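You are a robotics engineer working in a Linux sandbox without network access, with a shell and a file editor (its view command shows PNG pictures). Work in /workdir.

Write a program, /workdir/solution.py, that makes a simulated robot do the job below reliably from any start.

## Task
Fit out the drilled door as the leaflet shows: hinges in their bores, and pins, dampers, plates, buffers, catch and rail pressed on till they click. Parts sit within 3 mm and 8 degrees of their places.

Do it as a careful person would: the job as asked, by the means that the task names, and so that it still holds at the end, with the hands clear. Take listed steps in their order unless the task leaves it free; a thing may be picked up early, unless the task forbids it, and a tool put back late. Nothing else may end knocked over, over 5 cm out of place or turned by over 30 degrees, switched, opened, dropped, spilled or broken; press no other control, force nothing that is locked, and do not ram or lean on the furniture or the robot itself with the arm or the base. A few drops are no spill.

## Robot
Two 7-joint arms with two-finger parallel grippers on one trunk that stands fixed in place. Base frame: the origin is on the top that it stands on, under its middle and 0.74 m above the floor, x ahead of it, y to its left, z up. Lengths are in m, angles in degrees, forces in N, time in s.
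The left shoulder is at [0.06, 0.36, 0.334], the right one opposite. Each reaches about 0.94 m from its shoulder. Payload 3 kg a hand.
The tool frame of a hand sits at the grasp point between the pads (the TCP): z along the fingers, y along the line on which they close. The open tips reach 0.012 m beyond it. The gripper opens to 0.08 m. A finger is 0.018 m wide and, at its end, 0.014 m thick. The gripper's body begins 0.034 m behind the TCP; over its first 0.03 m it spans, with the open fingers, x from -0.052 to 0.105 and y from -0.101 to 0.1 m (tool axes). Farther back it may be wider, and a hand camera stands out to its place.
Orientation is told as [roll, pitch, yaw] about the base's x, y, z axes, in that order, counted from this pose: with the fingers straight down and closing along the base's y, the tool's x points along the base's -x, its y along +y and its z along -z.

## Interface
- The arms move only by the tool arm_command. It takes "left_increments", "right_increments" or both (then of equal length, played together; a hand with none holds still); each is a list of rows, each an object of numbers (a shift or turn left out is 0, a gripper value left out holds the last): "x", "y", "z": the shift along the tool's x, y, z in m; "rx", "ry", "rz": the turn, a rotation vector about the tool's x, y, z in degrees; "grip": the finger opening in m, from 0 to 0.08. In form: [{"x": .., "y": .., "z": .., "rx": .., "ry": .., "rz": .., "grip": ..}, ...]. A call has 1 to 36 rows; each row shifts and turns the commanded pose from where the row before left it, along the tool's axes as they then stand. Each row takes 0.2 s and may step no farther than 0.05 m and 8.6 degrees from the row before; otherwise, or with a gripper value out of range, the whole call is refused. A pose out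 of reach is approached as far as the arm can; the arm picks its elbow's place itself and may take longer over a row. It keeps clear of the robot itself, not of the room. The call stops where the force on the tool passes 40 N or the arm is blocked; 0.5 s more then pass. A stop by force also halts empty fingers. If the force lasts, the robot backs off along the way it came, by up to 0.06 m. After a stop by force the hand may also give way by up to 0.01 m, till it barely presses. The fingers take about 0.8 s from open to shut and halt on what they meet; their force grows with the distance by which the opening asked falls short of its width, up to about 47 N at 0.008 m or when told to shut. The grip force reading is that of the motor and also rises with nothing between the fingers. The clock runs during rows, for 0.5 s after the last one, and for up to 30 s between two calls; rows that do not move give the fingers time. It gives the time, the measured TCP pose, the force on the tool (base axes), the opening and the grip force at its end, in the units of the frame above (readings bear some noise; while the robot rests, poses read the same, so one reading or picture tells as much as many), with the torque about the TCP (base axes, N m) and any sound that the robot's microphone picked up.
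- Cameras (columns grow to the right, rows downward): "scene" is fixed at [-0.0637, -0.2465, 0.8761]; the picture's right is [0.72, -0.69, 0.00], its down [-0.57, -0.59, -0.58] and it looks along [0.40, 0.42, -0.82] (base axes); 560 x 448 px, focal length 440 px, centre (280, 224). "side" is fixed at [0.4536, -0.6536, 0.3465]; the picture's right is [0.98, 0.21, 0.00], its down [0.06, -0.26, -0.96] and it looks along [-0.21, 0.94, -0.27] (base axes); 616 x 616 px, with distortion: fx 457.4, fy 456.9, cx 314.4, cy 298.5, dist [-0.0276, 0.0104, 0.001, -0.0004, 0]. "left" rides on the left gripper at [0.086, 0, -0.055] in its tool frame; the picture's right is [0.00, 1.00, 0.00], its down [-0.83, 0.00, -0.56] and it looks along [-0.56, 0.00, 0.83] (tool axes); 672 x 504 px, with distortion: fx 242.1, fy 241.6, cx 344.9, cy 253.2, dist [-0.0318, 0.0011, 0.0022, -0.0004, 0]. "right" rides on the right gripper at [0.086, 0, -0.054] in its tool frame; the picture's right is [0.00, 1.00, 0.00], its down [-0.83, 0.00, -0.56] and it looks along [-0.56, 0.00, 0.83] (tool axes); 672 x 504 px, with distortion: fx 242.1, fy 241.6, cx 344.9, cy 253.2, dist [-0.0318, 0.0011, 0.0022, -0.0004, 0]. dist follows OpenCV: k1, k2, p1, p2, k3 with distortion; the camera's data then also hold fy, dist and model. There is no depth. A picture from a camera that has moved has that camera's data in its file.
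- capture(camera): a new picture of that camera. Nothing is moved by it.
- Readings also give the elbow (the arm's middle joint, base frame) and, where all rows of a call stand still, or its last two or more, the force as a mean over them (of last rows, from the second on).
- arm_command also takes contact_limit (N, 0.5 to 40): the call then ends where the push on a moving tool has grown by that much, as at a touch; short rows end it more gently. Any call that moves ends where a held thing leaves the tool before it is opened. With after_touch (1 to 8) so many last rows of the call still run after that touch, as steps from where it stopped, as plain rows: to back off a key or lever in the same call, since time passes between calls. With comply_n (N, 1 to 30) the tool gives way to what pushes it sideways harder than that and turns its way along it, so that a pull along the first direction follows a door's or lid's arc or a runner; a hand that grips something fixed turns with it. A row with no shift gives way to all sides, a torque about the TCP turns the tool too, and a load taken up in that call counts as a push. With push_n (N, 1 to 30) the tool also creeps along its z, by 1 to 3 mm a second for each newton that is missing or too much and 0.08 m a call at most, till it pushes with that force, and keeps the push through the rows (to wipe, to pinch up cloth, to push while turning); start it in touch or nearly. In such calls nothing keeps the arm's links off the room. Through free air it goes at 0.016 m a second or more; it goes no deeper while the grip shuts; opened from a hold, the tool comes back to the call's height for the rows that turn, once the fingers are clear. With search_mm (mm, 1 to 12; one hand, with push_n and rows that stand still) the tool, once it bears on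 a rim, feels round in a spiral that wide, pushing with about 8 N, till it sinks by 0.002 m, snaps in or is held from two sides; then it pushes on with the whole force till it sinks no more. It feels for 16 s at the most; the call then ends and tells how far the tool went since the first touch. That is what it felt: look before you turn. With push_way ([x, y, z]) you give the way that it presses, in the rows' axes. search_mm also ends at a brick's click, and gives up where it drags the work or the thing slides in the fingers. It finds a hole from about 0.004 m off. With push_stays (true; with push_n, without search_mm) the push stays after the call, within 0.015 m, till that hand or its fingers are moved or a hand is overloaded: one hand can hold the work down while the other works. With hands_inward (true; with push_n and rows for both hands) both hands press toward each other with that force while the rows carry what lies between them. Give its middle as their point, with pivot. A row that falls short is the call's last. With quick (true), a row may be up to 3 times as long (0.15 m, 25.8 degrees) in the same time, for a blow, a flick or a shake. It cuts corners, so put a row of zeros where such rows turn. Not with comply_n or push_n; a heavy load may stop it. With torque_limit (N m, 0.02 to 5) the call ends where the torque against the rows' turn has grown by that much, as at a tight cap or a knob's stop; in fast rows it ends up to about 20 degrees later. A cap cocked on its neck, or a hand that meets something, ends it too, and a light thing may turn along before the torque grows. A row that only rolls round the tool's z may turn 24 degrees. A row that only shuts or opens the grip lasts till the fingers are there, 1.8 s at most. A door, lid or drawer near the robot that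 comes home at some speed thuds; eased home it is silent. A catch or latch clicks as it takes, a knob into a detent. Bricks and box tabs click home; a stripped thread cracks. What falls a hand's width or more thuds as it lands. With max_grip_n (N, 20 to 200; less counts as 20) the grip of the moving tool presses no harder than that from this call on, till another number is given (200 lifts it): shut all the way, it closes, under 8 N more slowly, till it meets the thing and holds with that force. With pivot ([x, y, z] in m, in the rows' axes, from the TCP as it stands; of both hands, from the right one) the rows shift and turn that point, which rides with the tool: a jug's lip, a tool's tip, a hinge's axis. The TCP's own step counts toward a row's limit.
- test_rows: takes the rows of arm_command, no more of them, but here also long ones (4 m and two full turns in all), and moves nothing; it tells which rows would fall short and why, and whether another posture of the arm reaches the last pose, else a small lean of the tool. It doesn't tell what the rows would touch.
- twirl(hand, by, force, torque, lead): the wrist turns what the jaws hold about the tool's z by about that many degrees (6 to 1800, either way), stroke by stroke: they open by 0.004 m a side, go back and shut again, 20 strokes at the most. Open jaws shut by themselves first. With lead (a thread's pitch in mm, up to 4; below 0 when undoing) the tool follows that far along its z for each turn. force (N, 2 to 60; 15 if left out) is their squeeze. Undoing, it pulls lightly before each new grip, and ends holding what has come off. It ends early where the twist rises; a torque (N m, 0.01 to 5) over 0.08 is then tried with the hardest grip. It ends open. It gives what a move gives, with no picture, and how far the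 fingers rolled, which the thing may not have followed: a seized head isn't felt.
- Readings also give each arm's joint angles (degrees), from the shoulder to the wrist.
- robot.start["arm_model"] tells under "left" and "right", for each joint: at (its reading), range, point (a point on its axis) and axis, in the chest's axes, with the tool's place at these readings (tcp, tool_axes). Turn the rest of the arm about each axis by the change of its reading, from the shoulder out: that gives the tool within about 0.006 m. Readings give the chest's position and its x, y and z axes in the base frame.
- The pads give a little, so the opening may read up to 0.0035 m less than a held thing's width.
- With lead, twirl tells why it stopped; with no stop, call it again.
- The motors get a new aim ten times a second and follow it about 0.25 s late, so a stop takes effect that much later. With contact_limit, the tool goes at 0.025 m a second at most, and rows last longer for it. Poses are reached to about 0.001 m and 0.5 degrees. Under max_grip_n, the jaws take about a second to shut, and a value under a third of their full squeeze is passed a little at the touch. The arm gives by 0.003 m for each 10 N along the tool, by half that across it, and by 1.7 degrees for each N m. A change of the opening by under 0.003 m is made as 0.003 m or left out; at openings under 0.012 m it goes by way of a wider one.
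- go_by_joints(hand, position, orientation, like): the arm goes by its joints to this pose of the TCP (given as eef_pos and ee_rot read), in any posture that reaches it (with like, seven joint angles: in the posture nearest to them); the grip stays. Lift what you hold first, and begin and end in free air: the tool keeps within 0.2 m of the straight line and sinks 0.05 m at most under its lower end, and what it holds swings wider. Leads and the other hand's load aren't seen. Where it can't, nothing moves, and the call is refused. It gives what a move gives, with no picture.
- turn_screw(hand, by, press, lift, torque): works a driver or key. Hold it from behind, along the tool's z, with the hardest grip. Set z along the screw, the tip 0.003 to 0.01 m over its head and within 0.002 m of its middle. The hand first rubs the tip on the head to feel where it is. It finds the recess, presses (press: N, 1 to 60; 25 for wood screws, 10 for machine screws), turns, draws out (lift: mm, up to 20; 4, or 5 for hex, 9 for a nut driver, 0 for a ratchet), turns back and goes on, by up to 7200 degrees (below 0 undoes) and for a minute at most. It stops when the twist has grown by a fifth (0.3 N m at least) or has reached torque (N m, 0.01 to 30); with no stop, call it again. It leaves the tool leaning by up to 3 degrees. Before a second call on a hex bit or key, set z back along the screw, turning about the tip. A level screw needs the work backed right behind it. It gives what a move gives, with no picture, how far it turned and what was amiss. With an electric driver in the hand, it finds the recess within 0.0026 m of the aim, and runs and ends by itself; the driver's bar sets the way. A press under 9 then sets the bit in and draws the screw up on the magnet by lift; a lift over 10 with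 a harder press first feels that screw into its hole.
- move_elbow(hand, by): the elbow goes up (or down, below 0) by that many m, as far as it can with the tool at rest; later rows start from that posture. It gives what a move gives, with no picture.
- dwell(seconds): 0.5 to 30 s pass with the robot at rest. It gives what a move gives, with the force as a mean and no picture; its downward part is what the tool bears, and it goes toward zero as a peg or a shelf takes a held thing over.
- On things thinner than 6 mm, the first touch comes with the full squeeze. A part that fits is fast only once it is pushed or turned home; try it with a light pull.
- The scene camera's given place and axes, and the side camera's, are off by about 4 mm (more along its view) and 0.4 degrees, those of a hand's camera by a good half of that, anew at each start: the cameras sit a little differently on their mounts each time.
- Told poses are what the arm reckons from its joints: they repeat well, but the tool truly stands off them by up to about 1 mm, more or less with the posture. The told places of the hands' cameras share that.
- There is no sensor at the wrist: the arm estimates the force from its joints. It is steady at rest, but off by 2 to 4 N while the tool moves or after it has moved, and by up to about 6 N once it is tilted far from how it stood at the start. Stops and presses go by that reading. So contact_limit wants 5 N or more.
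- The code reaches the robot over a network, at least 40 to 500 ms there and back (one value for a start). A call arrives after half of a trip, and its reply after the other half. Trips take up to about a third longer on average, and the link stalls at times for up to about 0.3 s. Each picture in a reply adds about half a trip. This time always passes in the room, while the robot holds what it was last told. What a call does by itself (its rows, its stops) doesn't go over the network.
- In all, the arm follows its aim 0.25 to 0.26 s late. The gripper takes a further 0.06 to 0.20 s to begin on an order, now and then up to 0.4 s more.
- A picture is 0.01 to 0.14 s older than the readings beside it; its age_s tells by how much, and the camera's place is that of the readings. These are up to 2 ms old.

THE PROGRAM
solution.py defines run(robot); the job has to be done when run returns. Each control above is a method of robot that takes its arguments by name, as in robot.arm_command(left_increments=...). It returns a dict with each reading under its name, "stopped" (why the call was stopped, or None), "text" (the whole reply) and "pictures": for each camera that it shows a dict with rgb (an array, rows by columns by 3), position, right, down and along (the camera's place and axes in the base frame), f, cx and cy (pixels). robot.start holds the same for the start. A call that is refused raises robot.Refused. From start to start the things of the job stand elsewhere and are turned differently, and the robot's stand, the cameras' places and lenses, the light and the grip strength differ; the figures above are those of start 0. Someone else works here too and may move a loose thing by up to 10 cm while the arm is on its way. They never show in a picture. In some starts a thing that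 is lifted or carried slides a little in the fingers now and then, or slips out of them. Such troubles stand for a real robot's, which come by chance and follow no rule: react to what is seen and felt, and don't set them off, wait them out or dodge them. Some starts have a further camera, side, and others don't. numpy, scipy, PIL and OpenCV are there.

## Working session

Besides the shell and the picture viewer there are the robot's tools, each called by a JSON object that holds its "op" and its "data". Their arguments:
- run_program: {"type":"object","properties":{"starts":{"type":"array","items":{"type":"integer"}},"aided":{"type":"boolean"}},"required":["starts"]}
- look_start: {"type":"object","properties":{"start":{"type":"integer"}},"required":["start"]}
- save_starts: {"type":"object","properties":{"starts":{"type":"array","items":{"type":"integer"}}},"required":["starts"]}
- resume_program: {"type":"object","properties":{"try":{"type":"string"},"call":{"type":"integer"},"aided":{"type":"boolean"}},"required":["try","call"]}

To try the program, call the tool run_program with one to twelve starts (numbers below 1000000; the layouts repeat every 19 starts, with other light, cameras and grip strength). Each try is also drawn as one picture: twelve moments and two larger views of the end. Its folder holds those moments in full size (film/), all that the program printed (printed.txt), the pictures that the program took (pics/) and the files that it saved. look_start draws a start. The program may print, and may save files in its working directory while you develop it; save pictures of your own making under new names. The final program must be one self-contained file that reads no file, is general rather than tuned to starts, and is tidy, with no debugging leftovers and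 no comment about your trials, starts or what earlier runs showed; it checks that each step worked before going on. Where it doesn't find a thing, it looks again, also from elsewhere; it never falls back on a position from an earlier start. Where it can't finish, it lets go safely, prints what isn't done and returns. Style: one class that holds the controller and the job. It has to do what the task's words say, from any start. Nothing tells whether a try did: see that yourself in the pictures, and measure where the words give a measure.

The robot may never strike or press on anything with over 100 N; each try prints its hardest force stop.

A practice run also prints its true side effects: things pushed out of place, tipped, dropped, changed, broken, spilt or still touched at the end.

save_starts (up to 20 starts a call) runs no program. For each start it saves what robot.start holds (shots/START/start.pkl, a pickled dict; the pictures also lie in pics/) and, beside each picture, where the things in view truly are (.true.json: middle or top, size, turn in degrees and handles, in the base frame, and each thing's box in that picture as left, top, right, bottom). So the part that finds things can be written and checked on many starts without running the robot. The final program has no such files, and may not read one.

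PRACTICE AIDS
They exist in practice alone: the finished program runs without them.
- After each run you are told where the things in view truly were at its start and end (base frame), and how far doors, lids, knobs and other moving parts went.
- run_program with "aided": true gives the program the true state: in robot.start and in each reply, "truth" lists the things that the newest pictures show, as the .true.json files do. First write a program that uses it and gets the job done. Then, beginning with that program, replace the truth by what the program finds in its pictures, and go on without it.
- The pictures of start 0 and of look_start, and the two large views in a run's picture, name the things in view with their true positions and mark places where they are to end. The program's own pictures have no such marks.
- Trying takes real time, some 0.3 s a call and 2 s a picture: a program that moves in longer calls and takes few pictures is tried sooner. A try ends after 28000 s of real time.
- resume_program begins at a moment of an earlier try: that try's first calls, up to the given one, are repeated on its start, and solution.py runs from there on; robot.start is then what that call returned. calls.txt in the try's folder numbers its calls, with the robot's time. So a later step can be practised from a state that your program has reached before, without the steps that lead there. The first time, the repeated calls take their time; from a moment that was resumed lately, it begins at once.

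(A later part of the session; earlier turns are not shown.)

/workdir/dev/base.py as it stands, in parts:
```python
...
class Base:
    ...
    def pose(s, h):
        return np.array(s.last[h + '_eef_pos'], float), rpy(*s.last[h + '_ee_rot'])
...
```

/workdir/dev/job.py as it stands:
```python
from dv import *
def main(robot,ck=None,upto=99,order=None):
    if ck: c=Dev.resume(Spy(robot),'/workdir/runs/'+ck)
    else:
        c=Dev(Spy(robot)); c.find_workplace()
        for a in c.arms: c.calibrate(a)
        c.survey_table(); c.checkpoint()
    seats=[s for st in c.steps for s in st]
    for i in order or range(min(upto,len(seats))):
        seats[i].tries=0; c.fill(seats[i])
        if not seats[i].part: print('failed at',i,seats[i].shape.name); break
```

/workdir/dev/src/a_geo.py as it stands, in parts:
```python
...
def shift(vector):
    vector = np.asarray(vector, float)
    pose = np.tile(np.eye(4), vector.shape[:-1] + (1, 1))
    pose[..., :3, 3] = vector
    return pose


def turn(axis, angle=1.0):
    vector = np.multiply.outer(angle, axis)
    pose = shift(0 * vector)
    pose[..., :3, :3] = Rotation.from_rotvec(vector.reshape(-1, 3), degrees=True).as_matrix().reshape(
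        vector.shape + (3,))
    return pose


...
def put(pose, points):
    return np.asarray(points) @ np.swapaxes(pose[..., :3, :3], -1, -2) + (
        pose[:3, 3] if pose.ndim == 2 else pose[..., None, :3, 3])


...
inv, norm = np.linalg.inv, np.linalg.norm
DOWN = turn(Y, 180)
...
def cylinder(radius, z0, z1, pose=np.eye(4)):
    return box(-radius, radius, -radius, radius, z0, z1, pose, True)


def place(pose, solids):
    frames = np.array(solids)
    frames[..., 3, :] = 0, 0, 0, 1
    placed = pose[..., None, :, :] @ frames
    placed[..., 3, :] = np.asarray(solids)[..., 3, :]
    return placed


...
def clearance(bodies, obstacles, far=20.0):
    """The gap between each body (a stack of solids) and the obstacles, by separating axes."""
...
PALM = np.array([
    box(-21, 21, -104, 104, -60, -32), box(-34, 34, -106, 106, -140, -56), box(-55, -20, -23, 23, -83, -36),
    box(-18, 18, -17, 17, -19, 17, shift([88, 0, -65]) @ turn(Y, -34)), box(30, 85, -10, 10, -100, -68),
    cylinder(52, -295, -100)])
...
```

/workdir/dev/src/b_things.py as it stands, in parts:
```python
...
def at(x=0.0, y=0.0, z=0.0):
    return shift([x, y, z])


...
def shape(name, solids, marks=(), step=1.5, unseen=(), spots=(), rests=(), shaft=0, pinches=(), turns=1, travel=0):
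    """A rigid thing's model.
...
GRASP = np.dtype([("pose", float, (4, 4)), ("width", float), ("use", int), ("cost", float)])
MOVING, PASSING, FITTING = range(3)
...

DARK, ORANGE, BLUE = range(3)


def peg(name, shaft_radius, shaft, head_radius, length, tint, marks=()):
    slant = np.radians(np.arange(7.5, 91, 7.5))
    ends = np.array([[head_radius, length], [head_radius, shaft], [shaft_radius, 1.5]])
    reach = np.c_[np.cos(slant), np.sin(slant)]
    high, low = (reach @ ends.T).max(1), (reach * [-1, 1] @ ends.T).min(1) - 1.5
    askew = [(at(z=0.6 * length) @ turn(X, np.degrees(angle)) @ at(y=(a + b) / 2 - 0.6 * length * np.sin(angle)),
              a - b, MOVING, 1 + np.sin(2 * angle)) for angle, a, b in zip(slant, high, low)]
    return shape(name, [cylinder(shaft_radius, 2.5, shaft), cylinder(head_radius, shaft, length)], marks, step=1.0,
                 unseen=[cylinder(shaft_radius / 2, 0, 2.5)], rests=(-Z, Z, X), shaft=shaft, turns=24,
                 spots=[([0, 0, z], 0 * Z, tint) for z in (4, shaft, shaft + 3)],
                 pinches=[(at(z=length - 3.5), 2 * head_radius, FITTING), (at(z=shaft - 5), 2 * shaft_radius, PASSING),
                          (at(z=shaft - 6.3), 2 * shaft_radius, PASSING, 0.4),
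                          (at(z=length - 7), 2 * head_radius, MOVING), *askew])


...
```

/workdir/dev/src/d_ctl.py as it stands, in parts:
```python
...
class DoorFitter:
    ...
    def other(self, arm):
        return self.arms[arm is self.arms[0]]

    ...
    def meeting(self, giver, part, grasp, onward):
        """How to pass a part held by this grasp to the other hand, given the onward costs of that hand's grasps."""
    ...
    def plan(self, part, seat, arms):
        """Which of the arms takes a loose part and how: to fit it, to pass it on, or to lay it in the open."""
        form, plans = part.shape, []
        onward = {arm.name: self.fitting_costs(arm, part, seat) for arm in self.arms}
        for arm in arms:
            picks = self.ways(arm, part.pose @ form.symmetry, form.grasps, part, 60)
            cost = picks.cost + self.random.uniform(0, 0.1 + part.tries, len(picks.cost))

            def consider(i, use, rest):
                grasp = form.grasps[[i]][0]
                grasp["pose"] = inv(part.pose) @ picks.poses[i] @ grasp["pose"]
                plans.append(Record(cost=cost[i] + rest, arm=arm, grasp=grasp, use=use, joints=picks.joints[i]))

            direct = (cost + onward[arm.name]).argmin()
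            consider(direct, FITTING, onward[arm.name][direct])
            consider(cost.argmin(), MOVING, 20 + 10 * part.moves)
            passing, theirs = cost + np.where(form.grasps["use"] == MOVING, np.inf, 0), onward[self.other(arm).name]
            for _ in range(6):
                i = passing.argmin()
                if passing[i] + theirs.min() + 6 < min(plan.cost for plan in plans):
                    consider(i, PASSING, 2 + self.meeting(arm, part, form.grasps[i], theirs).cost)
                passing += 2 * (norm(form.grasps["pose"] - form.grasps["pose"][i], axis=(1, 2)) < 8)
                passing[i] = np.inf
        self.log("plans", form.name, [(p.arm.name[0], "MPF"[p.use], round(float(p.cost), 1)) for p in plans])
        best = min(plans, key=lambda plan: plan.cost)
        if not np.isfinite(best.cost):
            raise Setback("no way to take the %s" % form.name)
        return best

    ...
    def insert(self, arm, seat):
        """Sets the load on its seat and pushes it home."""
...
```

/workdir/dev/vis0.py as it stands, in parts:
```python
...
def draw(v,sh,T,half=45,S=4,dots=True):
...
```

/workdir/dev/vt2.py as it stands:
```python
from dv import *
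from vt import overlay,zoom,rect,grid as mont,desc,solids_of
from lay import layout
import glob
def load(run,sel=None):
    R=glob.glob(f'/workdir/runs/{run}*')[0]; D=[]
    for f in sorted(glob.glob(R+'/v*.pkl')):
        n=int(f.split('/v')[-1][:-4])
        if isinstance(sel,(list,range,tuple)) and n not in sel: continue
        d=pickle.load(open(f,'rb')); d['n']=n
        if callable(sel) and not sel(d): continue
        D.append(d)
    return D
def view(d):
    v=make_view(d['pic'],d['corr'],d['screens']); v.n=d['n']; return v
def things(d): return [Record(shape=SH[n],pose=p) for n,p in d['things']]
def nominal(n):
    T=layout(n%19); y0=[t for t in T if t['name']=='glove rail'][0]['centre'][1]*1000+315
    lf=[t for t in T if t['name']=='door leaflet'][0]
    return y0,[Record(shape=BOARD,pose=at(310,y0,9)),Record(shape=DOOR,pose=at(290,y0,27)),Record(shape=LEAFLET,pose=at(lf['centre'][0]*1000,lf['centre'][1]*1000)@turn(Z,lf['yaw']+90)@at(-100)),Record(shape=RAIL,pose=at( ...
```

```bash
cd /workdir/dev/src && python3 - <<'EOF'
s=open('b_things.py').read()
a=s.index("    slant = np.radians("); b=s.index('    return shape(name, [cylinder(shaft_radius, 2.5')
s=s[:a]+s[b:]
s=s.replace('''PASSING, 0.4),
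                          (at(z=length - 7), 2 * head_radius, MOVING), *askew])''','''PASSING, 0.4)])''')
s=s.replace('''DARK, ORANGE, BLUE = range(3)
''','''def rough_grasps(form, pose, draw, count):
    """Grasps from all sides that are only good for moving a part that lies at this pose."""
    tools = turn(Z, draw(-180, 180, count)) @ DOWN @ turn(Y, draw(-25, 45, count)) @ turn(X, draw(-1, 1, count) ** 3 * 20)
    tools = inv(pose) @ shift(put(pose, form.middle + 2 * Z * (form.shaft > 0))) @ tools
    solids = place(inv(tools), form.solids)
    x, y, z = np.moveaxis(abs(solids[..., 1, :3]) * solids[..., 3, :3], 2, 0)
    half = z + np.where(solids[..., 3, 3] > 0, np.hypot(x, y), x + y)
    low, high = (solids[..., 1, 3] - half).min(1), (solids[..., 1, 3] + half).max(1)
    on_pad = np.c_[draw(-6, 6, count), -(low + high) / 2, draw(3, 9.5, count)]
    found = np.zeros(count, GRASP)
    found["pose"], found["width"] = tools @ shift(-on_pad), high - low
    found["cost"] = 0.03 * on_pad[:, 0] ** 2 + 0.1 * on_pad[:, 2] + 0.1 * (high - low - np.min(high - low))
    return found[(high - low < 70) & (clearance(place(found["pose"], PALM[:3]), form.solids, 3.0) > 2)]


DARK, ORANGE, BLUE = range(3)
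''')
open('b_things.py','w').write(s)
s=open('d_ctl.py').read()
a=s.index("        for arm in arms:\n            picks"); b=s.index('        self.log("plans"')
s=s[:a]+'''
        def picks(arm, poses, grasps):
            ways = self.ways(arm, poses, grasps, part, 60)
            grasps = grasps.copy()
            grasps["pose"] = inv(part.pose) @ ways.poses @ grasps["pose"]
            return ways.cost + self.random.uniform(0, 0.1 + part.tries, len(grasps)), grasps, ways.joints

        def consider(i, use, rest):
            plans.append(Record(cost=cost[i] + rest, arm=arm, grasp=grasps[i], use=use, joints=joints[i]))

        for arm in arms:
            cost, grasps, joints = picks(arm, part.pose @ form.symmetry, form.grasps)
            direct = (cost + onward[arm.name]).argmin()
            consider(direct, FITTING, onward[arm.name][direct])
            consider(cost.argmin(), MOVING, 17 + 10 * part.moves)
            left, theirs = cost.copy(), onward[self.other(arm).name]
            left[grasps["use"] == FITTING] += 2
            for _ in range(8):
                i = left.argmin()
                if left[i] + theirs.min() + 5 < min(plan.cost for plan in plans):
                    consider(i, PASSING, 2 + self.meeting(arm, part, grasps[i], theirs).cost)
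                left += 2 * (norm(form.grasps["pose"] - form.grasps["pose"][i], axis=(1, 2)) < 8)
                left[i] = np.inf
        for count in 3000, 30000:
            for arm in arms if min(plan.cost for plan in plans) > 18 + count / 4000 else ():
                cost, grasps, joints = picks(arm, part.pose[None], rough_grasps(form, part.pose, self.random.uniform, count))
                consider(cost.argmin(), MOVING, 18 + 10 * part.moves)
'''+s[b:]
open('d_ctl.py','w').write(s)
EOF
cd /tmp && (python3 /workdir/dev/pt.py 0 1 2 3 4 5 6 7 8 9 > p1.txt 2>&1 & python3 /workdir/dev/pt.py 10 11 12 13 14 15 16 17 18 >p2.txt 2>&1; wait; cat p1.txt p2.txt | grep -v " F [1-4]\.[0-9] " | cut -c1-72)
```

```text
== 0
hinge   [205. 635.  16.] t 92  left P 9.4 tilt 17 w16.0         0s  lFin
pin     [232. -89.  15.] t 90  right M 20.5 tilt 15 w18.7       2s  lFin
pin     [340. -13.  15.] t 90  right M 18.4 tilt 0 w12.0        4s  lFin
pin     [294. -92.  15.] t 90  right M 21.0 tilt 4 w21.4        1s  lFin
damper  [433. 322.  20.] t  0  left F 5.2 tilt 0 w30.5          0s  lF5 
plate   [130. 549.  10.] t 90  left P 12.8 tilt 0 w21.5         1s  lFin
buffer  [ 307. -148.   16.] t 90  left M 20.8 tilt 11 w16.0        9s  l
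buffer  [491. -86.   7.] t 90  right M 19.9 tilt 1 w17.4        2s  lFin
== 1
pin     [205. -78.  15.] t 90  right M 21.0 tilt 4 w22.9        1s  lFin
pin     [263. -87.  15.] t 90  right M 21.2 tilt 20 w23.2       1s  lFin
pin     [322.  -8.  15.] t 90  left M 19.8 tilt 1 w14.0         1s  lFin
buffer  [437.   4.  16.] t 90  left M 18.3 tilt 0 w14.0         1s  lFin
buffer  [ 256. -155.   16.] t 90  left P 9.8 tilt 0 w5.0           2s  l
catch   [ 101. -178.    9.] t 90  left P 9.7 tilt 0 w9.0           1s  l
== 2
pin     [ 315. -281.   15.] t 90  left P 14.0 tilt 0 w7.0          4s  l
pin     [ 331. -216.   15.] t 90  left P 10.3 tilt 0 w7.0          2s  l
pin     [ 205. -287.   15.] t 90  no way to take the pin           10s  
pin     [ 274. -293.   15.] t 90  left M 22.7 tilt 5 w18.0         1s  l
buffer  [438. -48.  16.] t 90  right M 20.1 tilt 3 w21.6        2s  lFin
buffer  [ 420. -286.   16.] t 90  right P 9.4 tilt 0 w5.0          2s  l
== 3
pin     [ 352. -314.   15.] t 90  right P 11.6 tilt 0 w7.0         3s  l
pin     [ 320. -379.   15.] t 90  right M 21.5 tilt 10 w16.0       1s  l
pin     [ 206. -381.   15.] t 90  no way to take the pin           9s  l
buffer  [ 486. -369.    7.] t 90  right P 10.5 tilt 0 w5.0         1s  l
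buffer  [ 289. -518.    9.] t180  right P 12.8 tilt 30 w5.0        2s  l
== 4
pin     [ 136. -247.    6.] t 90  no way to take the pin           10s  
pin     [ 257. -230.   15.] t 90  left M 20.7 tilt 13 w16.3        1s  l
pin     [ 321. -242.   15.] t 90  left M 21.8 tilt 8 w23.2         1s  l
buffer  [ 382. -300.   16.] t 90  right M 20.8 tilt 13 w20.2       1s  l
buffer  [ 274. -320.   16.] t 90  right M 21.9 tilt 7 w20.6        1s  l
catch   [ 218. -314.   21.] t  0  right F 5.5 tilt 15 w18.0        1s  l
== 5
pin     [341. -73.  15.] t 90  right M 20.6 tilt 1 w18.2        1s  lFin
pin     [327. -19.  15.] t 90  right M 21.2 tilt 2 w23.1        1s  lFin
pin     [184. -71.  15.] t 90  left P 10.2 tilt 0 w7.0          2s  lFin
pin     [ 140. -102.    6.] t 90  left M 20.9 tilt 11 w17.2        1s  l
damper  [574. 454.  11.] t  0  left F 9.0 tilt 45 w30.5         0s  lF9 
buffer  [ 384. -173.   16.] t 90  right M 20.0 tilt 15 w17.4       1s  l
buffer  [ 437. -147.   16.] t 90  right P 11.5 tilt 0 w5.0         2s  l
== 6
hinge   [405. 538.  16.] t 92  left P 8.2 tilt 2 w16.0          0s  lFin
pin     [ 328. -172.   15.] t 90  right M 21.0 tilt 3 w13.7        2s  l
pin     [ 175. -188.   15.] t 90  left M 20.8 tilt 4 w22.5         1s  l
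pin     [ 239. -185.   15.] t 90  left M 20.7 tilt 7 w19.3         1s  l
damper  [513. 381.  11.] t  0  left F 7.3 tilt 15 w30.5         0s  lF7 
buffer  [ 524. -140.    7.] t 90  right M 20.5 tilt 12 w21.5       1s  l
buffer  [432.  31.  16.] t 90  left M 19.9 tilt 5 w17.7         2s  lFin
== 7
pin     [ 224. -236.   15.] t 90  left M 24.0 tilt 9 w22.4         10s  
pin     [ 258. -242.   15.] t 90  left M 20.5 tilt 11 w14.0        2s  l
pin     [ 353. -169.   15.] t 90  right M 21.6 tilt 3 w22.7        1s  l
buffer  [ 351. -312.   16.] t 90  left M 21.8 tilt 3 w21.2         1s  l
buffer  [ 486. -212.    7.] t 90  right M 20.0 tilt 0 w19.1        1s  l
== 8
pin     [ 163. -190.   15.] t 90  left M 20.8 tilt 3 w23.3         1s  l
pin     [ 235. -180.   15.] t 90  left M 21.2 tilt 2 w23.1         1s  l
pin     [ 324. -117.   15.] t 90  left M 21.0 tilt 1 w22.4         1s  l
damper  [434. 265.  20.] t  0  left F 8.3 tilt 30 w30.5         0s  lF8 
buffer  [433.  -7.  16.] t 90  right M 18.7 tilt 15 w14.0       2s  lFin
buffer  [ 274. -277.   16.] t 90  right M 20.2 tilt 15 w14.0       4s  l
== 9
pin     [234. -87.  15.] t 90  right M 20.6 tilt 9 w17.9        2s  lFin
pin     [339.  -3.  15.] t 90  right M 20.4 tilt 4 w18.2        1s  lFin
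pin     [345. -78.  15.] t 90  right M 19.4 tilt 15 w12.0       3s  lFin
buffer  [ 289. -234.    7.] t 90  right P 16.1 tilt 0 w5.0         2s  l
buffer  [ 142. -132.    7.] t 90  left M 20.9 tilt 13 w21.5        1s  l
== 10
pin     [ 178. -173.   15.] t 90  no way to take the pin           9s  l
pin     [ 351. -119.   15.] t 90  left P 11.0 tilt 0 w7.0          4s  l
pin     [ 209. -175.   15.] t 90  left M 19.3 tilt 0 w12.0         3s  l
pin     [ 325. -168.   15.] t 90  left M 22.2 tilt 4 w23.0         1s  l
damper  [200. 422.  20.] t  0  left F 7.5 tilt 45 w30.5         0s  lF8 
damper  [101. 506.  11.] t  0  left F 7.8 tilt 45 w30.5         0s  lF8 
buffer  [ 452. -170.   16.] t 90  left P 10.5 tilt 0 w5.0          2s  l
buffer  [ 503. -207.    7.] t 90  right M 19.8 tilt 3 w17.5        2s  l
== 11
pin     [165. -87.  15.] t 90  left M 20.5 tilt 13 w19.1        2s  lFin
pin     [272. -87.  15.] t 90  right M 20.4 tilt 20 w16.2       1s  lFin
damper  [325. 598.  11.] t 90  left P 10.2 tilt 15 w30.5        0s  lFin
damper  [127. 534.  11.] t 90  left M 22.4 tilt 6 w29.3         1s  lFin
buffer  [ 270. -165.   16.] t 90  left M 20.2 tilt 1 w20.8         1s  l
buffer  [449. -74.  16.] t 90  right P 9.4 tilt 0 w5.0          2s  lFin
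== 12
pin     [ 234. -189.   15.] t 90  left M 19.6 tilt 0 w12.0         4s  l
pin     [ 160. -173.   15.] t 90  left P 11.3 tilt 0 w7.0          3s  l
pin     [ 310. -178.   15.] t 90  right M 21.2 tilt 11 w23.0       1s  l
pin     [ 202. -174.   15.] t 90  left M 21.1 tilt 6 w22.2         1s  l
damper  [495. 428.  11.] t 90  left P 8.9 tilt 0 w17.0          1s  lFin
buffer  [ 159. -268.   16.] t 90  right M 25.5 tilt 21 w15.0       1s  l
buffer  [ 481. -221.    9.] t180  right P 12.7 tilt 0 w5.0         3s  l
== 13
pin     [348. -19.  15.] t 90  right P 11.7 tilt 0 w7.0         2s  lFin
pin     [63. 67.  6.] t 90  left M 23.5 tilt 40 w23.3        1s  lFinf l
pin     [348. -77.  15.] t 90  right M 20.6 tilt 2 w23.1        1s  lFin
buffer  [440. 115.  16.] t 90  left M 20.7 tilt 1 w20.9         2s  lFin
buffer  [405. -83.  16.] t 90  right M 18.3 tilt 0 w14.0        5s  lFin
== 14
hinge   [298. 512.  16.] t 92  left P 8.8 tilt 17 w16.0         1s  lFin
pin     [ 274. -174.   15.] t 90  no way to take the pin           12s  
pin     [ 301. -173.   15.] t 90  no way to take the pin           12s  
pin     [ 239. -183.   15.] t 90  left M 20.2 tilt 4 w14.8         1s  l
pin     [ 330. -169.   15.] t 90  right P 11.0 tilt 0 w7.0         2s  l
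buffer  [ 442. -119.   16.] t 90  right M 21.8 tilt 11 w17.7       1s  l
buffer  [ 342. -262.   16.] t 90  left M 20.6 tilt 7 w20.7         1s  l
== 15
pin     [ 223. -171.   15.] t 90  left P 12.4 tilt 0 w7.0          1s  l
pin     [ 291. -174.   15.] t 90  left M 21.3 tilt 5 w23.1         1s  l
pin     [ 343. -189.   15.] t 90  right M 19.6 tilt 30 w12.0       2s  l
damper  [149. 449.  18.] t 31  no way to take the damper        9s  lFin
plate   [222. 383.  21.] t  0  left F 5.0 tilt 0 w21.5          0s  lF5 
buffer  [ 509. -151.    7.] t 90  right M 22.1 tilt 21 w17.7       1s  l
buffer  [424. -41.  16.] t 90  right M 20.2 tilt 11 w17.7       2s  lFin
== 16
hinge   [528. 485.  16.] t 92  left P 8.2 tilt 2 w16.0          0s  lFin
pin     [ 333. -118.   15.] t 90  left M 21.0 tilt 4 w22.5         1s  l
pin     [ 197. -183.   15.] t 90  left M 20.7 tilt 6 w22.1         1s  l
buffer  [ 211. -312.    7.] t 90  right M 23.5 tilt 43 w16.5       1s  l
buffer  [ 337. -279.   16.] t 90  right P 10.7 tilt 21 w5.0        2s  l
catch   [ 127. -249.   12.] t  0  no way to take the catch         11s  
== 17
pin     [ 344. -108.   15.] t 90  right M 19.9 tilt 3 w14.1        1s  l
pin     [ 207. -177.   15.] t 90  no way to take the pin           9s  l
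pin     [ 242. -179.   15.] t 90  left P 12.9 tilt 15 w7.0         3s  l
pin     [ 132. -188.    6.] t 90  left P 11.5 tilt 0 w7.0          3s  l
damper  [219. 501.  11.] t 90  left M 20.9 tilt 45 w30.5        1s  lFin
plate   [147. 486.  10.] t 90  left M 21.5 tilt 15 w21.5        1s  lFin
buffer  [ 345. -314.    7.] t 90  right M 20.8 tilt 17 w17.6       1s  l
buffer  [ 298. -317.    7.] t 90  left M 21.0 tilt 14 w21.1        1s  l
catch   [ 231. -291.   12.] t  0  right F 5.1 tilt 0 w18.0         1s  l
== 18
pin     [ 186. -175.   15.] t 90  no way to take the pin           9s  l
pin     [ 225. -182.   15.] t 90  left M 21.3 tilt 6 w23.2         1s  l
pin     [ 258. -192.   15.] t 90  left M 21.4 tilt 8 w22.1         1s  l
pin     [ 335. -169.   15.] t 90  right M 21.6 tilt 5 w17.4        1s  l
plate   [209. 432.  21.] t  0  left F 5.3 tilt 0 w21.5          0s  lF5 
buffer  [ 282. -287.   16.] t 90  right M 19.9 tilt 33 w14.0       4s  l
buffer  [ 329. -297.    7.] t 90  right M 19.5 tilt 15 w14.0       4s  l
```

```bash
cd /workdir
cat > solution.py <<'EOF'
import sys; sys.path.insert(0,'/workdir/dev')
from job import main
def run(robot): main(robot,upto=5)
EOF
cd dev; python3 -c "import job"
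```

```text
(no output)
```

{"op": "run_program", "data": {"starts": [11,16], "aided": true}}

```text
start 11: the program ran to its end; ended at 389 s after 199 calls; force stops 0; side effects: cup hinge0 is still touched; lock pin1 is still touched; picture: runs/012_start11/film.png
truly, at the start (base frame, m): cup hinge middle [0.39, 0.564, 0.044], turned -12.0 degrees; cup hinge middle [0.325, 0.445, 0.044], turned -90.0 degrees; hinge damper middle [0.325, 0.598, 0.011], turned 173.0 degrees; cross plate middle [0.222, 0.482, 0.021], turned 107.0 degrees; hinge damper middle [0.127, 0.534, 0.011], turned -100.0 degrees; cross plate middle [0.229, 0.573, 0.021], turned 50.0 degrees; locking pin middle [0.195, -0.045, 0.024], turned -90.0 degrees; locking pin middle [0.164, -0.088, 0.015], turned 64.0 degrees; locking pin middle [0.287, -0.045, 0.024], turned -90.0 degrees; locking pin middle [0.271, -0.088, 0.015], turned 65.0 degrees; door buffer middle [0.271, -0.165, 0.016], turned 172.0 degrees; door buffer middle [0.449, -0.075, 0.016], turned 85.0 degrees; catch button middle [0.156, -0.178, 0.02], turned -30.0 degrees; glove rail middle [0.31, -0.12, 0.04], turned 0.0 degrees; door leaflet middle [0.565, 0.195, 0.133], turned -90.0 degrees; green kit board middle [0.31, 0.195, 0.013], turned -90.0 degrees
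truly, at the end (base frame, m): cup hinge middle [0.378, 0.297, 0.07], turned -89.0 degrees; cup hinge middle [0.378, 0.087, 0.055], turned -90.0 degrees; hinge damper middle [0.325, 0.598, 0.011], turned 173.0 degrees; cross plate middle [0.222, 0.482, 0.021], turned 107.0 degrees; hinge damper middle [0.127, 0.534, 0.011], turned -100.0 degrees; cross plate middle [0.229, 0.573, 0.021], turned 50.0 degrees; locking pin middle [0.195, -0.045, 0.024], turned -90.0 degrees; locking pin middle [0.371, 0.323, 0.053], turned -126.0 degrees; locking pin middle [0.287, -0.045, 0.024], turned -90.0 degrees; locking pin middle [0.272, -0.088, 0.015], turned 24.0 degrees; door buffer middle [0.269, -0.167, 0.016], turned -140.0 degrees; door buffer middle [0.449, -0.072, 0.016], turned 92.0 degrees; catch button middle [0.156, -0.178, 0.02], turned -30.0 degrees; glove rail middle [0.31, -0.12, 0.04], turned 0.0 degrees; drilled door middle [0.29, 0.194, 0.031], turned -90.0 degrees; green kit board middle [0.31, 0.195, 0.013], turned -90.0 degrees
failed at 2 pin

start 16: the program ran to its end; ended at 885 s after 433 calls; force stops 1, the hardest at 40 N; side effects: none; picture: runs/012_start16/film.png
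truly, at the start (base frame, m): cup hinge middle [0.528, 0.485, 0.016], turned -74.0 degrees; cup hinge middle [0.325, 0.345, 0.044], turned -90.0 degrees; hinge damper middle [0.402, 0.337, 0.02], turned -108.0 degrees; cross plate middle [0.236, 0.34, 0.021], turned -90.0 degrees; hinge damper middle [0.203, 0.464, 0.02], turned -97.0 degrees; cross plate middle [0.264, 0.449, 0.021], turned 127.0 degrees; locking pin middle [0.195, -0.145, 0.024], turned -90.0 degrees; locking pin middle [0.332, -0.118, 0.015], turned 6.0 degrees; locking pin middle [0.287, -0.145, 0.024], turned -90.0 degrees; locking pin middle [0.196, -0.184, 0.015], turned 36.0 degrees; door buffer middle [0.21, -0.311, 0.007], turned -51.0 degrees; door buffer middle [0.338, -0.28, 0.016], turned 127.0 degrees; catch button middle [0.127, -0.249, 0.011], turned 18.0 degrees; glove rail middle [0.31, -0.22, 0.04], turned 0.0 degrees; door leaflet middle [0.577, 0.106, 0.133], turned -92.0 degrees
truly, at the end (base frame, m): cup hinge middle [0.38, -0.011, 0.05], turned -90.0 degrees; cup hinge middle [0.378, 0.199, 0.05], turned -90.0 degrees; hinge damper middle [0.402, 0.337, 0.02], turned -108.0 degrees; cross plate middle [0.236, 0.34, 0.021], turned -90.0 degrees; hinge damper middle [0.203, 0.464, 0.02], turned -97.0 degrees; cross plate middle [0.264, 0.449, 0.021], turned 127.0 degrees; locking pin middle [0.371, 0.013, 0.03], turned -73.0 degrees; locking pin middle [0.371, 0.175, 0.03], turned 42.0 degrees; locking pin middle [0.287, -0.145, 0.024], turned -90.0 degrees; locking pin middle [0.371, 0.223, 0.03], turned -59.0 degrees; door buffer middle [0.21, -0.311, 0.007], turned -51.0 degrees; door buffer middle [0.34, -0.278, 0.016], turned 46.0 degrees; catch button middle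 [0.127, -0.249, 0.011], turned 18.0 degrees; glove rail middle [0.31, -0.22, 0.04], turned 0.0 degrees; green kit board middle [0.31, 0.095, 0.013], turned -90.0 degrees; drilled door middle [0.29, 0.094, 0.018], turned -90.0 degrees
```

```bash
cd /workdir/runs; cat > ../dev/lg.sh <<'EOF'
#!/bin/bash
# lg.sh run [from call] [to call]: compact log
awk -v a=${2:-0} -v b=${3:-99999} '/^#[0-9]/{n=substr($1,2)+0} n>=a&&n<=b' /workdir/runs/$1*/log.txt | sed -e 's/ q \[[^]]*\]//' -e 's/np.float64//g' -e 's/  */ /g' -e 's/\[ /[/g' -e 's/stopped in row/row/' -e 's/ w[0-9]* / /' -e "s/'contact_limit'/cl/" | cut -c1-${W:-190}
EOF
chmod +x ../dev/lg.sh; grep CHECKPOINT 012_start11/log.txt | tr -d '\n'; echo; ../dev/lg.sh 012_start11 62 | grep -v "^#.* J err\|view"
```

```text
    CHECKPOINT 78    CHECKPOINT 97    CHECKPOINT 109    CHECKPOINT 130    CHECKPOINT 140    CHECKPOINT 158    CHECKPOINT 163    CHECKPOINT 185    CHECKPOINT 185    CHECKPOINT 185    CHECKPOINT 197
 refit board [-1.4 0.1 -0. ] [0. 0. -0.2] 11824.86 16943.55
 refit door [-1.3 -0. -0. ] [0. -0. -0.3] 5418.55 7542.44
 refit leaflet [-1.6 -2. 0. ] [-0. -0. 0.1] 2994.15 7268.91
 found rail [309.7 -120.5 39.5] 0
 found pin [164.6 -90.2 15.6] 33.76
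 found pin [270.4 -88.6 15. ] 27.07
 found pin [287.1 -45.6 23.4] 25.04
 found buffer [449.4 -75.3 16.6] 24.16
 found catch [157.2 -177.2 9.5] 22.7
 found buffer [271.1 -165.7 16.6] 22.62
 found pin [195.5 -45.7 25.8] 22.37
 found pin [36.2 -261.5 12.5] 18.23
 CHECKPOINT 78
 plans hinge [('l', 'F', 2.4), ('l', 'M', 18.2), ('r', 'F', inf), ('r', 'M', inf)]
 inspect hinge [(126, 'hinge', (1.0)), (24, 'hinge', (1.0)), (19, 'plate', (0.1)), (19, 'hinge', (0.9))] [390.8 563.7 44.4]
 TRUTH hinge [390. 564. 44.] yaw -12.0 tilt 0 mine-true [0.8 -0.3 0.4] my tilt 0 yaw -10
 plans hinge [('l', 'F', 2.2), ('l', 'M', 17.8), ('r', 'F', inf), ('r', 'M', inf)]
#88 t209 L [0 0 0] x1 [23.0] -> [439.6 522.7 117.2] [3. -18.5 -154. ] F [-0.4 2. -0.2] gap 23.0 head pan, tilt: [22.2, 64.5]
 refit hinge [-0. -0.2 -0. ] [-0.6 -0.1 -1. ] 265.15 520.76
#92 t213 L [0.1 -0.1 21.1] x2 -> [392.3 572.6 86.3] [-0.1 -0.7 -101.1] F [1. 0.2 1.2] gap 23.0 head pan, tilt: [22.2, 64.5]
#93 t214 L [0.6 0. -0.5] x1 -> [392.5 573.7 87.3] [0.6 -0.8 -101.1] F [0.3 -0.1 -0.2] gap 23.0 head pan, tilt: [22.2, 64.5]
#94 t214 L [-0.5 0. 0.5] x1 -> [392.7 573.3 87.2] [0.3 -0.3 -101.6] F [0.3 0.9 -0.7] gap 23.0 head pan, tilt: [22.2, 64.5]
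#95 t217 L [-0.2 -0.2 14.4] x8 {cl: 6} -> [391.9 572.4 72.4] [-0.1 -0.7 -101.1] F [0.5 0.6 0.2] gap 23.0 head pan, tilt: [22.2, 64.5]
 reached [-0.8 -0.4 0.4] [0.3 -0.1 -0.2]
#96 t218 L [0 0 0] x1 [0.0] -> [391.9 572.4 72.4] [-0.1 -0.7 -101. ] F [0.6 0.5 0.3] gap 15.5 head pan, tilt: [22.2, 64.5]
#97 t219 L [-0.4 -0.1 -30. ] x6 -> [392.2 572.2 102.1] [-0.1 -0.7 -101.1] F [-0.8 -0.3 -2.2] gap 15.5 head pan, tilt: [22.2, 64.5]
 CHECKPOINT 97
 refit hinge [0.7 -0. -0.5] [1. 0.2 -0.4] 248.19 493.24
 refit door [1.2 -0.3 0.1] [0. 0. 0.3] 860.15 1088.4
 TRUTH hinge [378. 299. 76.] yaw -91.0 tilt 1 mine-true [0.4 -0.7 -0.6] my tilt 1 yaw -91
#105 t235 L [-0.4 -2. 10.3] x1 -> [385.2 301. 93.6] [0.8 0.1 -179.3] F [1.2 -0.4 0.4] gap 15.5 head pan, tilt: [22.2, 64.5]
#106 t237 L [0.2 -0. 16.9] x9 {cl: 8} -> [385.1 301.4 79.3] [1.2 0.3 -179.3] F [0.6 0.7 0.6] gap 15.5 head pan, tilt: [22.2, 64.5] | row 9 (left hand): TOUCH
 height 0.53 of 12
 pressed 0.53 [-0.1 0.4] 0
#107 t238 L [0 0 0] x1 [23.0] -> [385.1 301.3 79.2] [1.2 0.3 -179.3] F [0.8 0.8 0.6] gap 23.5 head pan, tilt: [22.2, 64.5]
#108 t240 L [-0. -0. -35.] x5 -> [385.1 301.9 114.4] [1.2 0.3 -179.3] F [-0.2 0. -1.6] gap 23.5 head pan, tilt: [22.2, 64.5]
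 refit door [0.3 0.1 -0.2] [0. 0. -0.1] 758.37 870.01
 refit hinge [1.3 0.5 2.7] [0.2 -1.8 -0. ] 181.67 464.92
 TRUTH hinge [380. 300. 50.] yaw -89.0 tilt 6 mine-true [-1.3 0. 2.5] my tilt 2 yaw -90
 SEATED hinge 0
 CHECKPOINT 109
 plans hinge [('l', 'F', 2.6), ('l', 'M', 18.7), ('r', 'F', 7.8), ('r', 'M', 22.1)]
#110 t241 L [0. 0. -0.6] x1 -> [384.8 301.8 115.3] [1.2 0.3 -179.3] F [0.4 0.1 -1.4] gap 23.5 head pan, tilt: [22.2, 64.5]
#111 t242 L [0 0 0] x1 [80.0] -> [384.9 301.8 115.3] [1.2 0.3 -179.3] F [0.4 0.1 -1.4] gap 80.1 head pan, tilt: [22.2, 64.5]
 inspect hinge [(149, 'hinge', (1.0)), (43, 'hinge', (1.0)), (3, 'damper', (0.0)), (-1, 'damper', (0.0))] [325.6 444.4 44.6]
 TRUTH hinge [325. 445. 44.] yaw -90.0 tilt 0 mine-true [0.6 -0.6 0.6] my tilt 0 yaw -90
 plans hinge [('l', 'F', 2.4), ('l', 'M', 18.6), ('r', 'F', 8.2), ('r', 'M', 21.8)]
#119 t256 L [0 0 0] x1 [23.0] -> [387.7 476.8 148.8] [-19.4 -13.6 -35.7] F [0.4 -0.2 -2.2] gap 23.3 head pan, tilt: [22.2, 64.5]
 refit hinge [0.2 -0.2 0.1] [-0.3 -0.6 -0.6] 328.47 541.32
#125 t264 L [0.6 -0.1 20.7] x2 -> [338.9 444.3 87.1] [-0.4 14.5 0.1] F [1.7 0. 0.8] gap 23.3 head pan, tilt: [22.2, 64.5]
#126 t265 L [0.3 0.2 0.5] x1 -> [338.7 444.1 86.9] [-0.2 14. -0.3] F [1.4 -0.1 0.1] gap 23.3 head pan, tilt: [22.2, 64.5]
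#127 t266 L [0.2 0.4 0.3] x1 -> [338.1 445. 86.5] [-0.4 14.5 -0.4] F [1.7 -0.6 0.2] gap 23.3 head pan, tilt: [22.2, 64.5]
#128 t267 L [-0.3 -0.5 13.7] x7 {cl: 6} -> [334.9 444.6 72.8] [-0.4 14.5 0.1] F [1.4 0.1 1.3] gap 23.3 head pan, tilt: [22.2, 64.5]
 reached [0. 0.2 0.3] [0.2 0.1 -0.3]
#129 t268 L [0 0 0] x1 [0.0] -> [334.9 444.6 72.8] [-0.4 14.5 0.1] F [1.3 0.2 1.3] gap 15.5 head pan, tilt: [22.2, 64.5]
#130 t270 L [7.5 -0.2 -29. ] x6 -> [334.3 444.2 102.6] [-0.4 14.5 0.1] F [0. -0.3 -2.3] gap 15.5 head pan, tilt: [22.2, 64.5]
 CHECKPOINT 130
 refit hinge [1.2 0.2 -1. ] [0.7 0.3 -0.1] 283.48 537.18
 refit door [-0.6 0.3 0.4] [-0. 0. 0.1] 443.71 494.67
 TRUTH hinge [378. 90. 75.] yaw -90.0 tilt 1 mine-true [2.2 -0.4 -0.4] my tilt 1 yaw -90
#136 t278 L [-0.9 0.8 9.4] x1 -> [387.2 90.5 95. ] [-0.6 15.1 0.2] F [0. -0.2 0.2] gap 15.5 head pan, tilt: [22.2, 64.5]
#137 t280 L [-4.3 0.3 17.1] x9 {cl: 8} -> [387.6 89.9 79.6] [-0.5 14.8 0.2] F [0.7 0.3 1.5] gap 15.5 head pan, tilt: [22.2, 64.5] | row 9 (left hand): TOUCH
 height 0.22 of 12
 pressed 0.22 [0.7 -0.5] 0
#138 t281 L [0 0 0] x1 [23.0] -> [387.5 90. 79.5] [-0.5 14.8 0.2] F [0.1 0.4 1.6] gap 23.5 head pan, tilt: [22.2, 64.5]
#139 t283 L [0. 0. -35.] x5 -> [395.9 91.1 113.5] [-0.5 14.8 0.2] F [0.5 1. -1.5] gap 23.5 head pan, tilt: [22.2, 64.5]
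 refit door [-0.2 0.1 0.1] [0. -0. -0.] 473.48 507.52
 refit hinge [-0.2 -0.6 -0.2] [-0.1 0.7 -0.2] 285.6 497.41
 TRUTH hinge [377. 90. 50.] yaw -90.0 tilt 0 mine-true [1.7 -0.5 0.1] my tilt 1 yaw -90
 SEATED hinge 0
 CHECKPOINT 140
 plans pin [('l', 'F', inf), ('l', 'M', 19.0), ('r', 'F', inf), ('r', 'M', 19.0), ('r', 'P', 13.8), ('r', 'P', 14.9), ('r', 'P', inf), ('r', 'P', inf), ('r', 'P', 15.2)]
 inspect pin [(42, 'pin', (-0.1)), (21, 'pin', (-1.0)), (20, 'pin', (-0.0)), (20, 'pin', (1.0))] [165. -89.2 16.3]
 TRUTH pin [165. -88. 15.] yaw 23.0 tilt 90 mine-true [0. -1.2 1.3] my tilt 97 yaw 21
 plans pin [('l', 'F', inf), ('l', 'M', 19.1), ('r', 'F', inf), ('r', 'M', 19.0), ('r', 'P', 14.2), ('r', 'P', 16.6), ('r', 'P', inf), ('r', 'P', inf), ('r', 'P', 15.7), ('r', 'P', 14.0)]
#151 t309 R [0 0 0] x1 [14.0] -> [211.9 -59.7 115. ] [0.9 -17. 95.1] F [-0.2 -1.5 -0.3] gap 13.8 head pan, tilt: [22.2, 64.5]
 refit pin [-0.3 0. -0.1] [-0. -0. 0.4] 52.14 95.87
#155 t316 R [-0.6 -0.5 21.1] x2 -> [161.8 -81.7 40.2] [0.1 6.8 -68.6] F [-1.3 0.1 0.9] gap 13.8 head pan, tilt: [22.2, 64.5]
#156 t318 R [-0. 0. 14.4] x8 {cl: 6} -> [161. -80.3 25.5] [0. 6.9 -68.5] F [-1.3 -0.5 0.5] gap 13.8 head pan, tilt: [22.2, 64.5]
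 reached [-0.1 -0.3 0.4] [0. 0.1 -0.1]
#157 t319 R [0 0 0] x1 [0.0] -> [161. -80.4 25.4] [0. 6.8 -68.6] F [-1.5 -0.5 0.3] gap 6.0 head pan, tilt: [22.2, 64.5]
#158 t321 R [3.6 -0. -29.8] x6 -> [161.2 -80.4 55.4] [0. 6.9 -68.5] F [0.3 -2.1 1. ] gap 6.0 head pan, tilt: [22.2, 64.5]
 CHECKPOINT 158
#- go_by_joints REFUSED it found no way there; nothing moved {'hand': 'right', 'position': [0.335, -0.065, 0.198], 'orientation': [46.776, -32.482, 62.205], 'like': [-70.886, 19.746, 98.744,
#- go_by_joints REFUSED it found no way there; nothing moved {'hand': 'right', 'position': [0.335, -0.065, 0.198], 'orientation': [46.776, -32.482, 62.205], 'like': [-70.886, 19.746, 98.744,
 SETBACK no free way for the right arm
 CHECKPOINT 163
#165 t334 L [0 0 0] x1 [80.0] -> [335.4 635.5 381.3] [0. 0.1 44.9] F [0.9 -0.1 0.3] gap 79.9 head pan, tilt: [22.2, 64.5]
 refit pin [0.6 -0.9 0.1] [-0.5 0.3 -0.2] 59.89 131.13
#171 t342 L [0 0 0] x1 [19.0] -> [449.5 78.2 240.8] [20. 25.5 69.8] F [-0.4 1.7 0. ] gap 18.9 head pan, tilt: [22.2, 64.5]
 refit pin [-0. -0.5 0.2] [0. -0. -0.1] 24.02 65.16
#176 t349 L [0.1 0.5 22.1] x2 -> [359.1 58.8 190.8] [68.9 54.3 145.8] F [-0.6 6.6 -1.6] gap 18.9 head pan, tilt: [22.2, 64.5]
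#177 t350 L [1. -0.4 0. ] x1 -> [360.3 58.4 191.9] [68.5 53.9 145.1] F [-0.9 4.9 -2.6] gap 18.9 head pan, tilt: [22.2, 64.5]
#178 t351 L [-0.6 0. 0.2] x1 -> [360.3 58.4 191.8] [69.1 54.3 145.7] F [-0.9 5. -2.5] gap 18.9 head pan, tilt: [22.2, 64.5]
#179 t354 L [-0.6 0.1 14.2] x8 {cl: 6} -> [355.1 44.4 188.2] [68.6 53.9 145.3] F [-0.3 6.8 -2.5] gap 18.9 head pan, tilt: [22.2, 64.5]
 reached [-0.2 0.4 0.9] [0.1 -0.2 -0.2]
#180 t355 L [0 0 0] x1 [0.0] -> [355.2 44.6 188.2] [68.5 54. 145.2] F [-0.2 5.7 -2.1] gap 11.2 head pan, tilt: [22.2, 64.5]
#181 t356 R [0 0 0] x1 [14.0] -> [345.5 21.4 186.5] [6.7 -24.8 64. ] F [0.3 -1.3 -0.9] gap 13.9 head pan, tilt: [22.2, 64.5]
#182 t357 R [0. -0. -35.] x5 -> [342.9 6. 217.6] [6.8 -24.8 64. ] F [-0.9 -0.7 0. ] gap 14.1 head pan, tilt: [22.2, 64.5]
 CHECKPOINT 185
 SETBACK no free way for the left arm
 CHECKPOINT 185
 SETBACK no free way for the left arm
 CHECKPOINT 185
 refit pin [0.5 2. 0.4] [4.8 0.3 -0. ] 22.29 60.98
 refit door [0.5 -0.9 -0.2] [-0. -0. -0.1] 296.96 338.83
 TRUTH pin [372. 326. 55.] yaw -126.0 tilt 7 mine-true [0.2 -0.8 0.6] my tilt 5 yaw -30
#192 t380 L [-2. -0. 11.8] x1 -> [372.4 325.5 57.1] [-0.3 19.9 90. ] F [0.5 0.5 0.6] gap 11.2 head pan, tilt: [22.2, 64.5]
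#193 t381 L [0.1 0.7 0.3] x1 -> [370.8 324.7 56.6] [-0.2 19.8 90. ] F [1.8 1.4 0.1] gap 11.2 head pan, tilt: [22.2, 64.5]
#194 t381 L [-0.5 -0.9 -0.5] x1 -> [371.9 325.9 56.6] [0. 19.4 90.1] F [1.3 0.5 -0.4] gap 11.2 head pan, tilt: [22.2, 64.5]
#195 t383 L [-5. 0.2 15.9] x9 {cl: 8} -> [371.3 325.3 52.2] [0.1 19.5 90.1] F [-1. -0.7 0.3] gap 11.1 head pan, tilt: [22.2, 64.5] | row 4 (left hand): TOUCH
 height 10.3 of 12
#196 t387 L [-8.1 -0. 22.9] x25 {cl: 30} -> [371.4 325.6 44. ] [-0.3 19.2 90. ] F [-1.1 2.1 2.5] gap 11.1 head pan, tilt: [22.2, 64.5] | row 17 (left hand): TOUCH
 pressed 2.1 [-0.3 0.5] 0
#197 t389 L [7.9 -0.1 -22.6] x8 -> [371.3 324.2 65.8] [-0.2 19.3 90. ] F [-1.8 -2. -8.7] gap 11.1 head pan, tilt: [22.2, 64.5]
 SETBACK the pin does not go in
 CHECKPOINT 197
```

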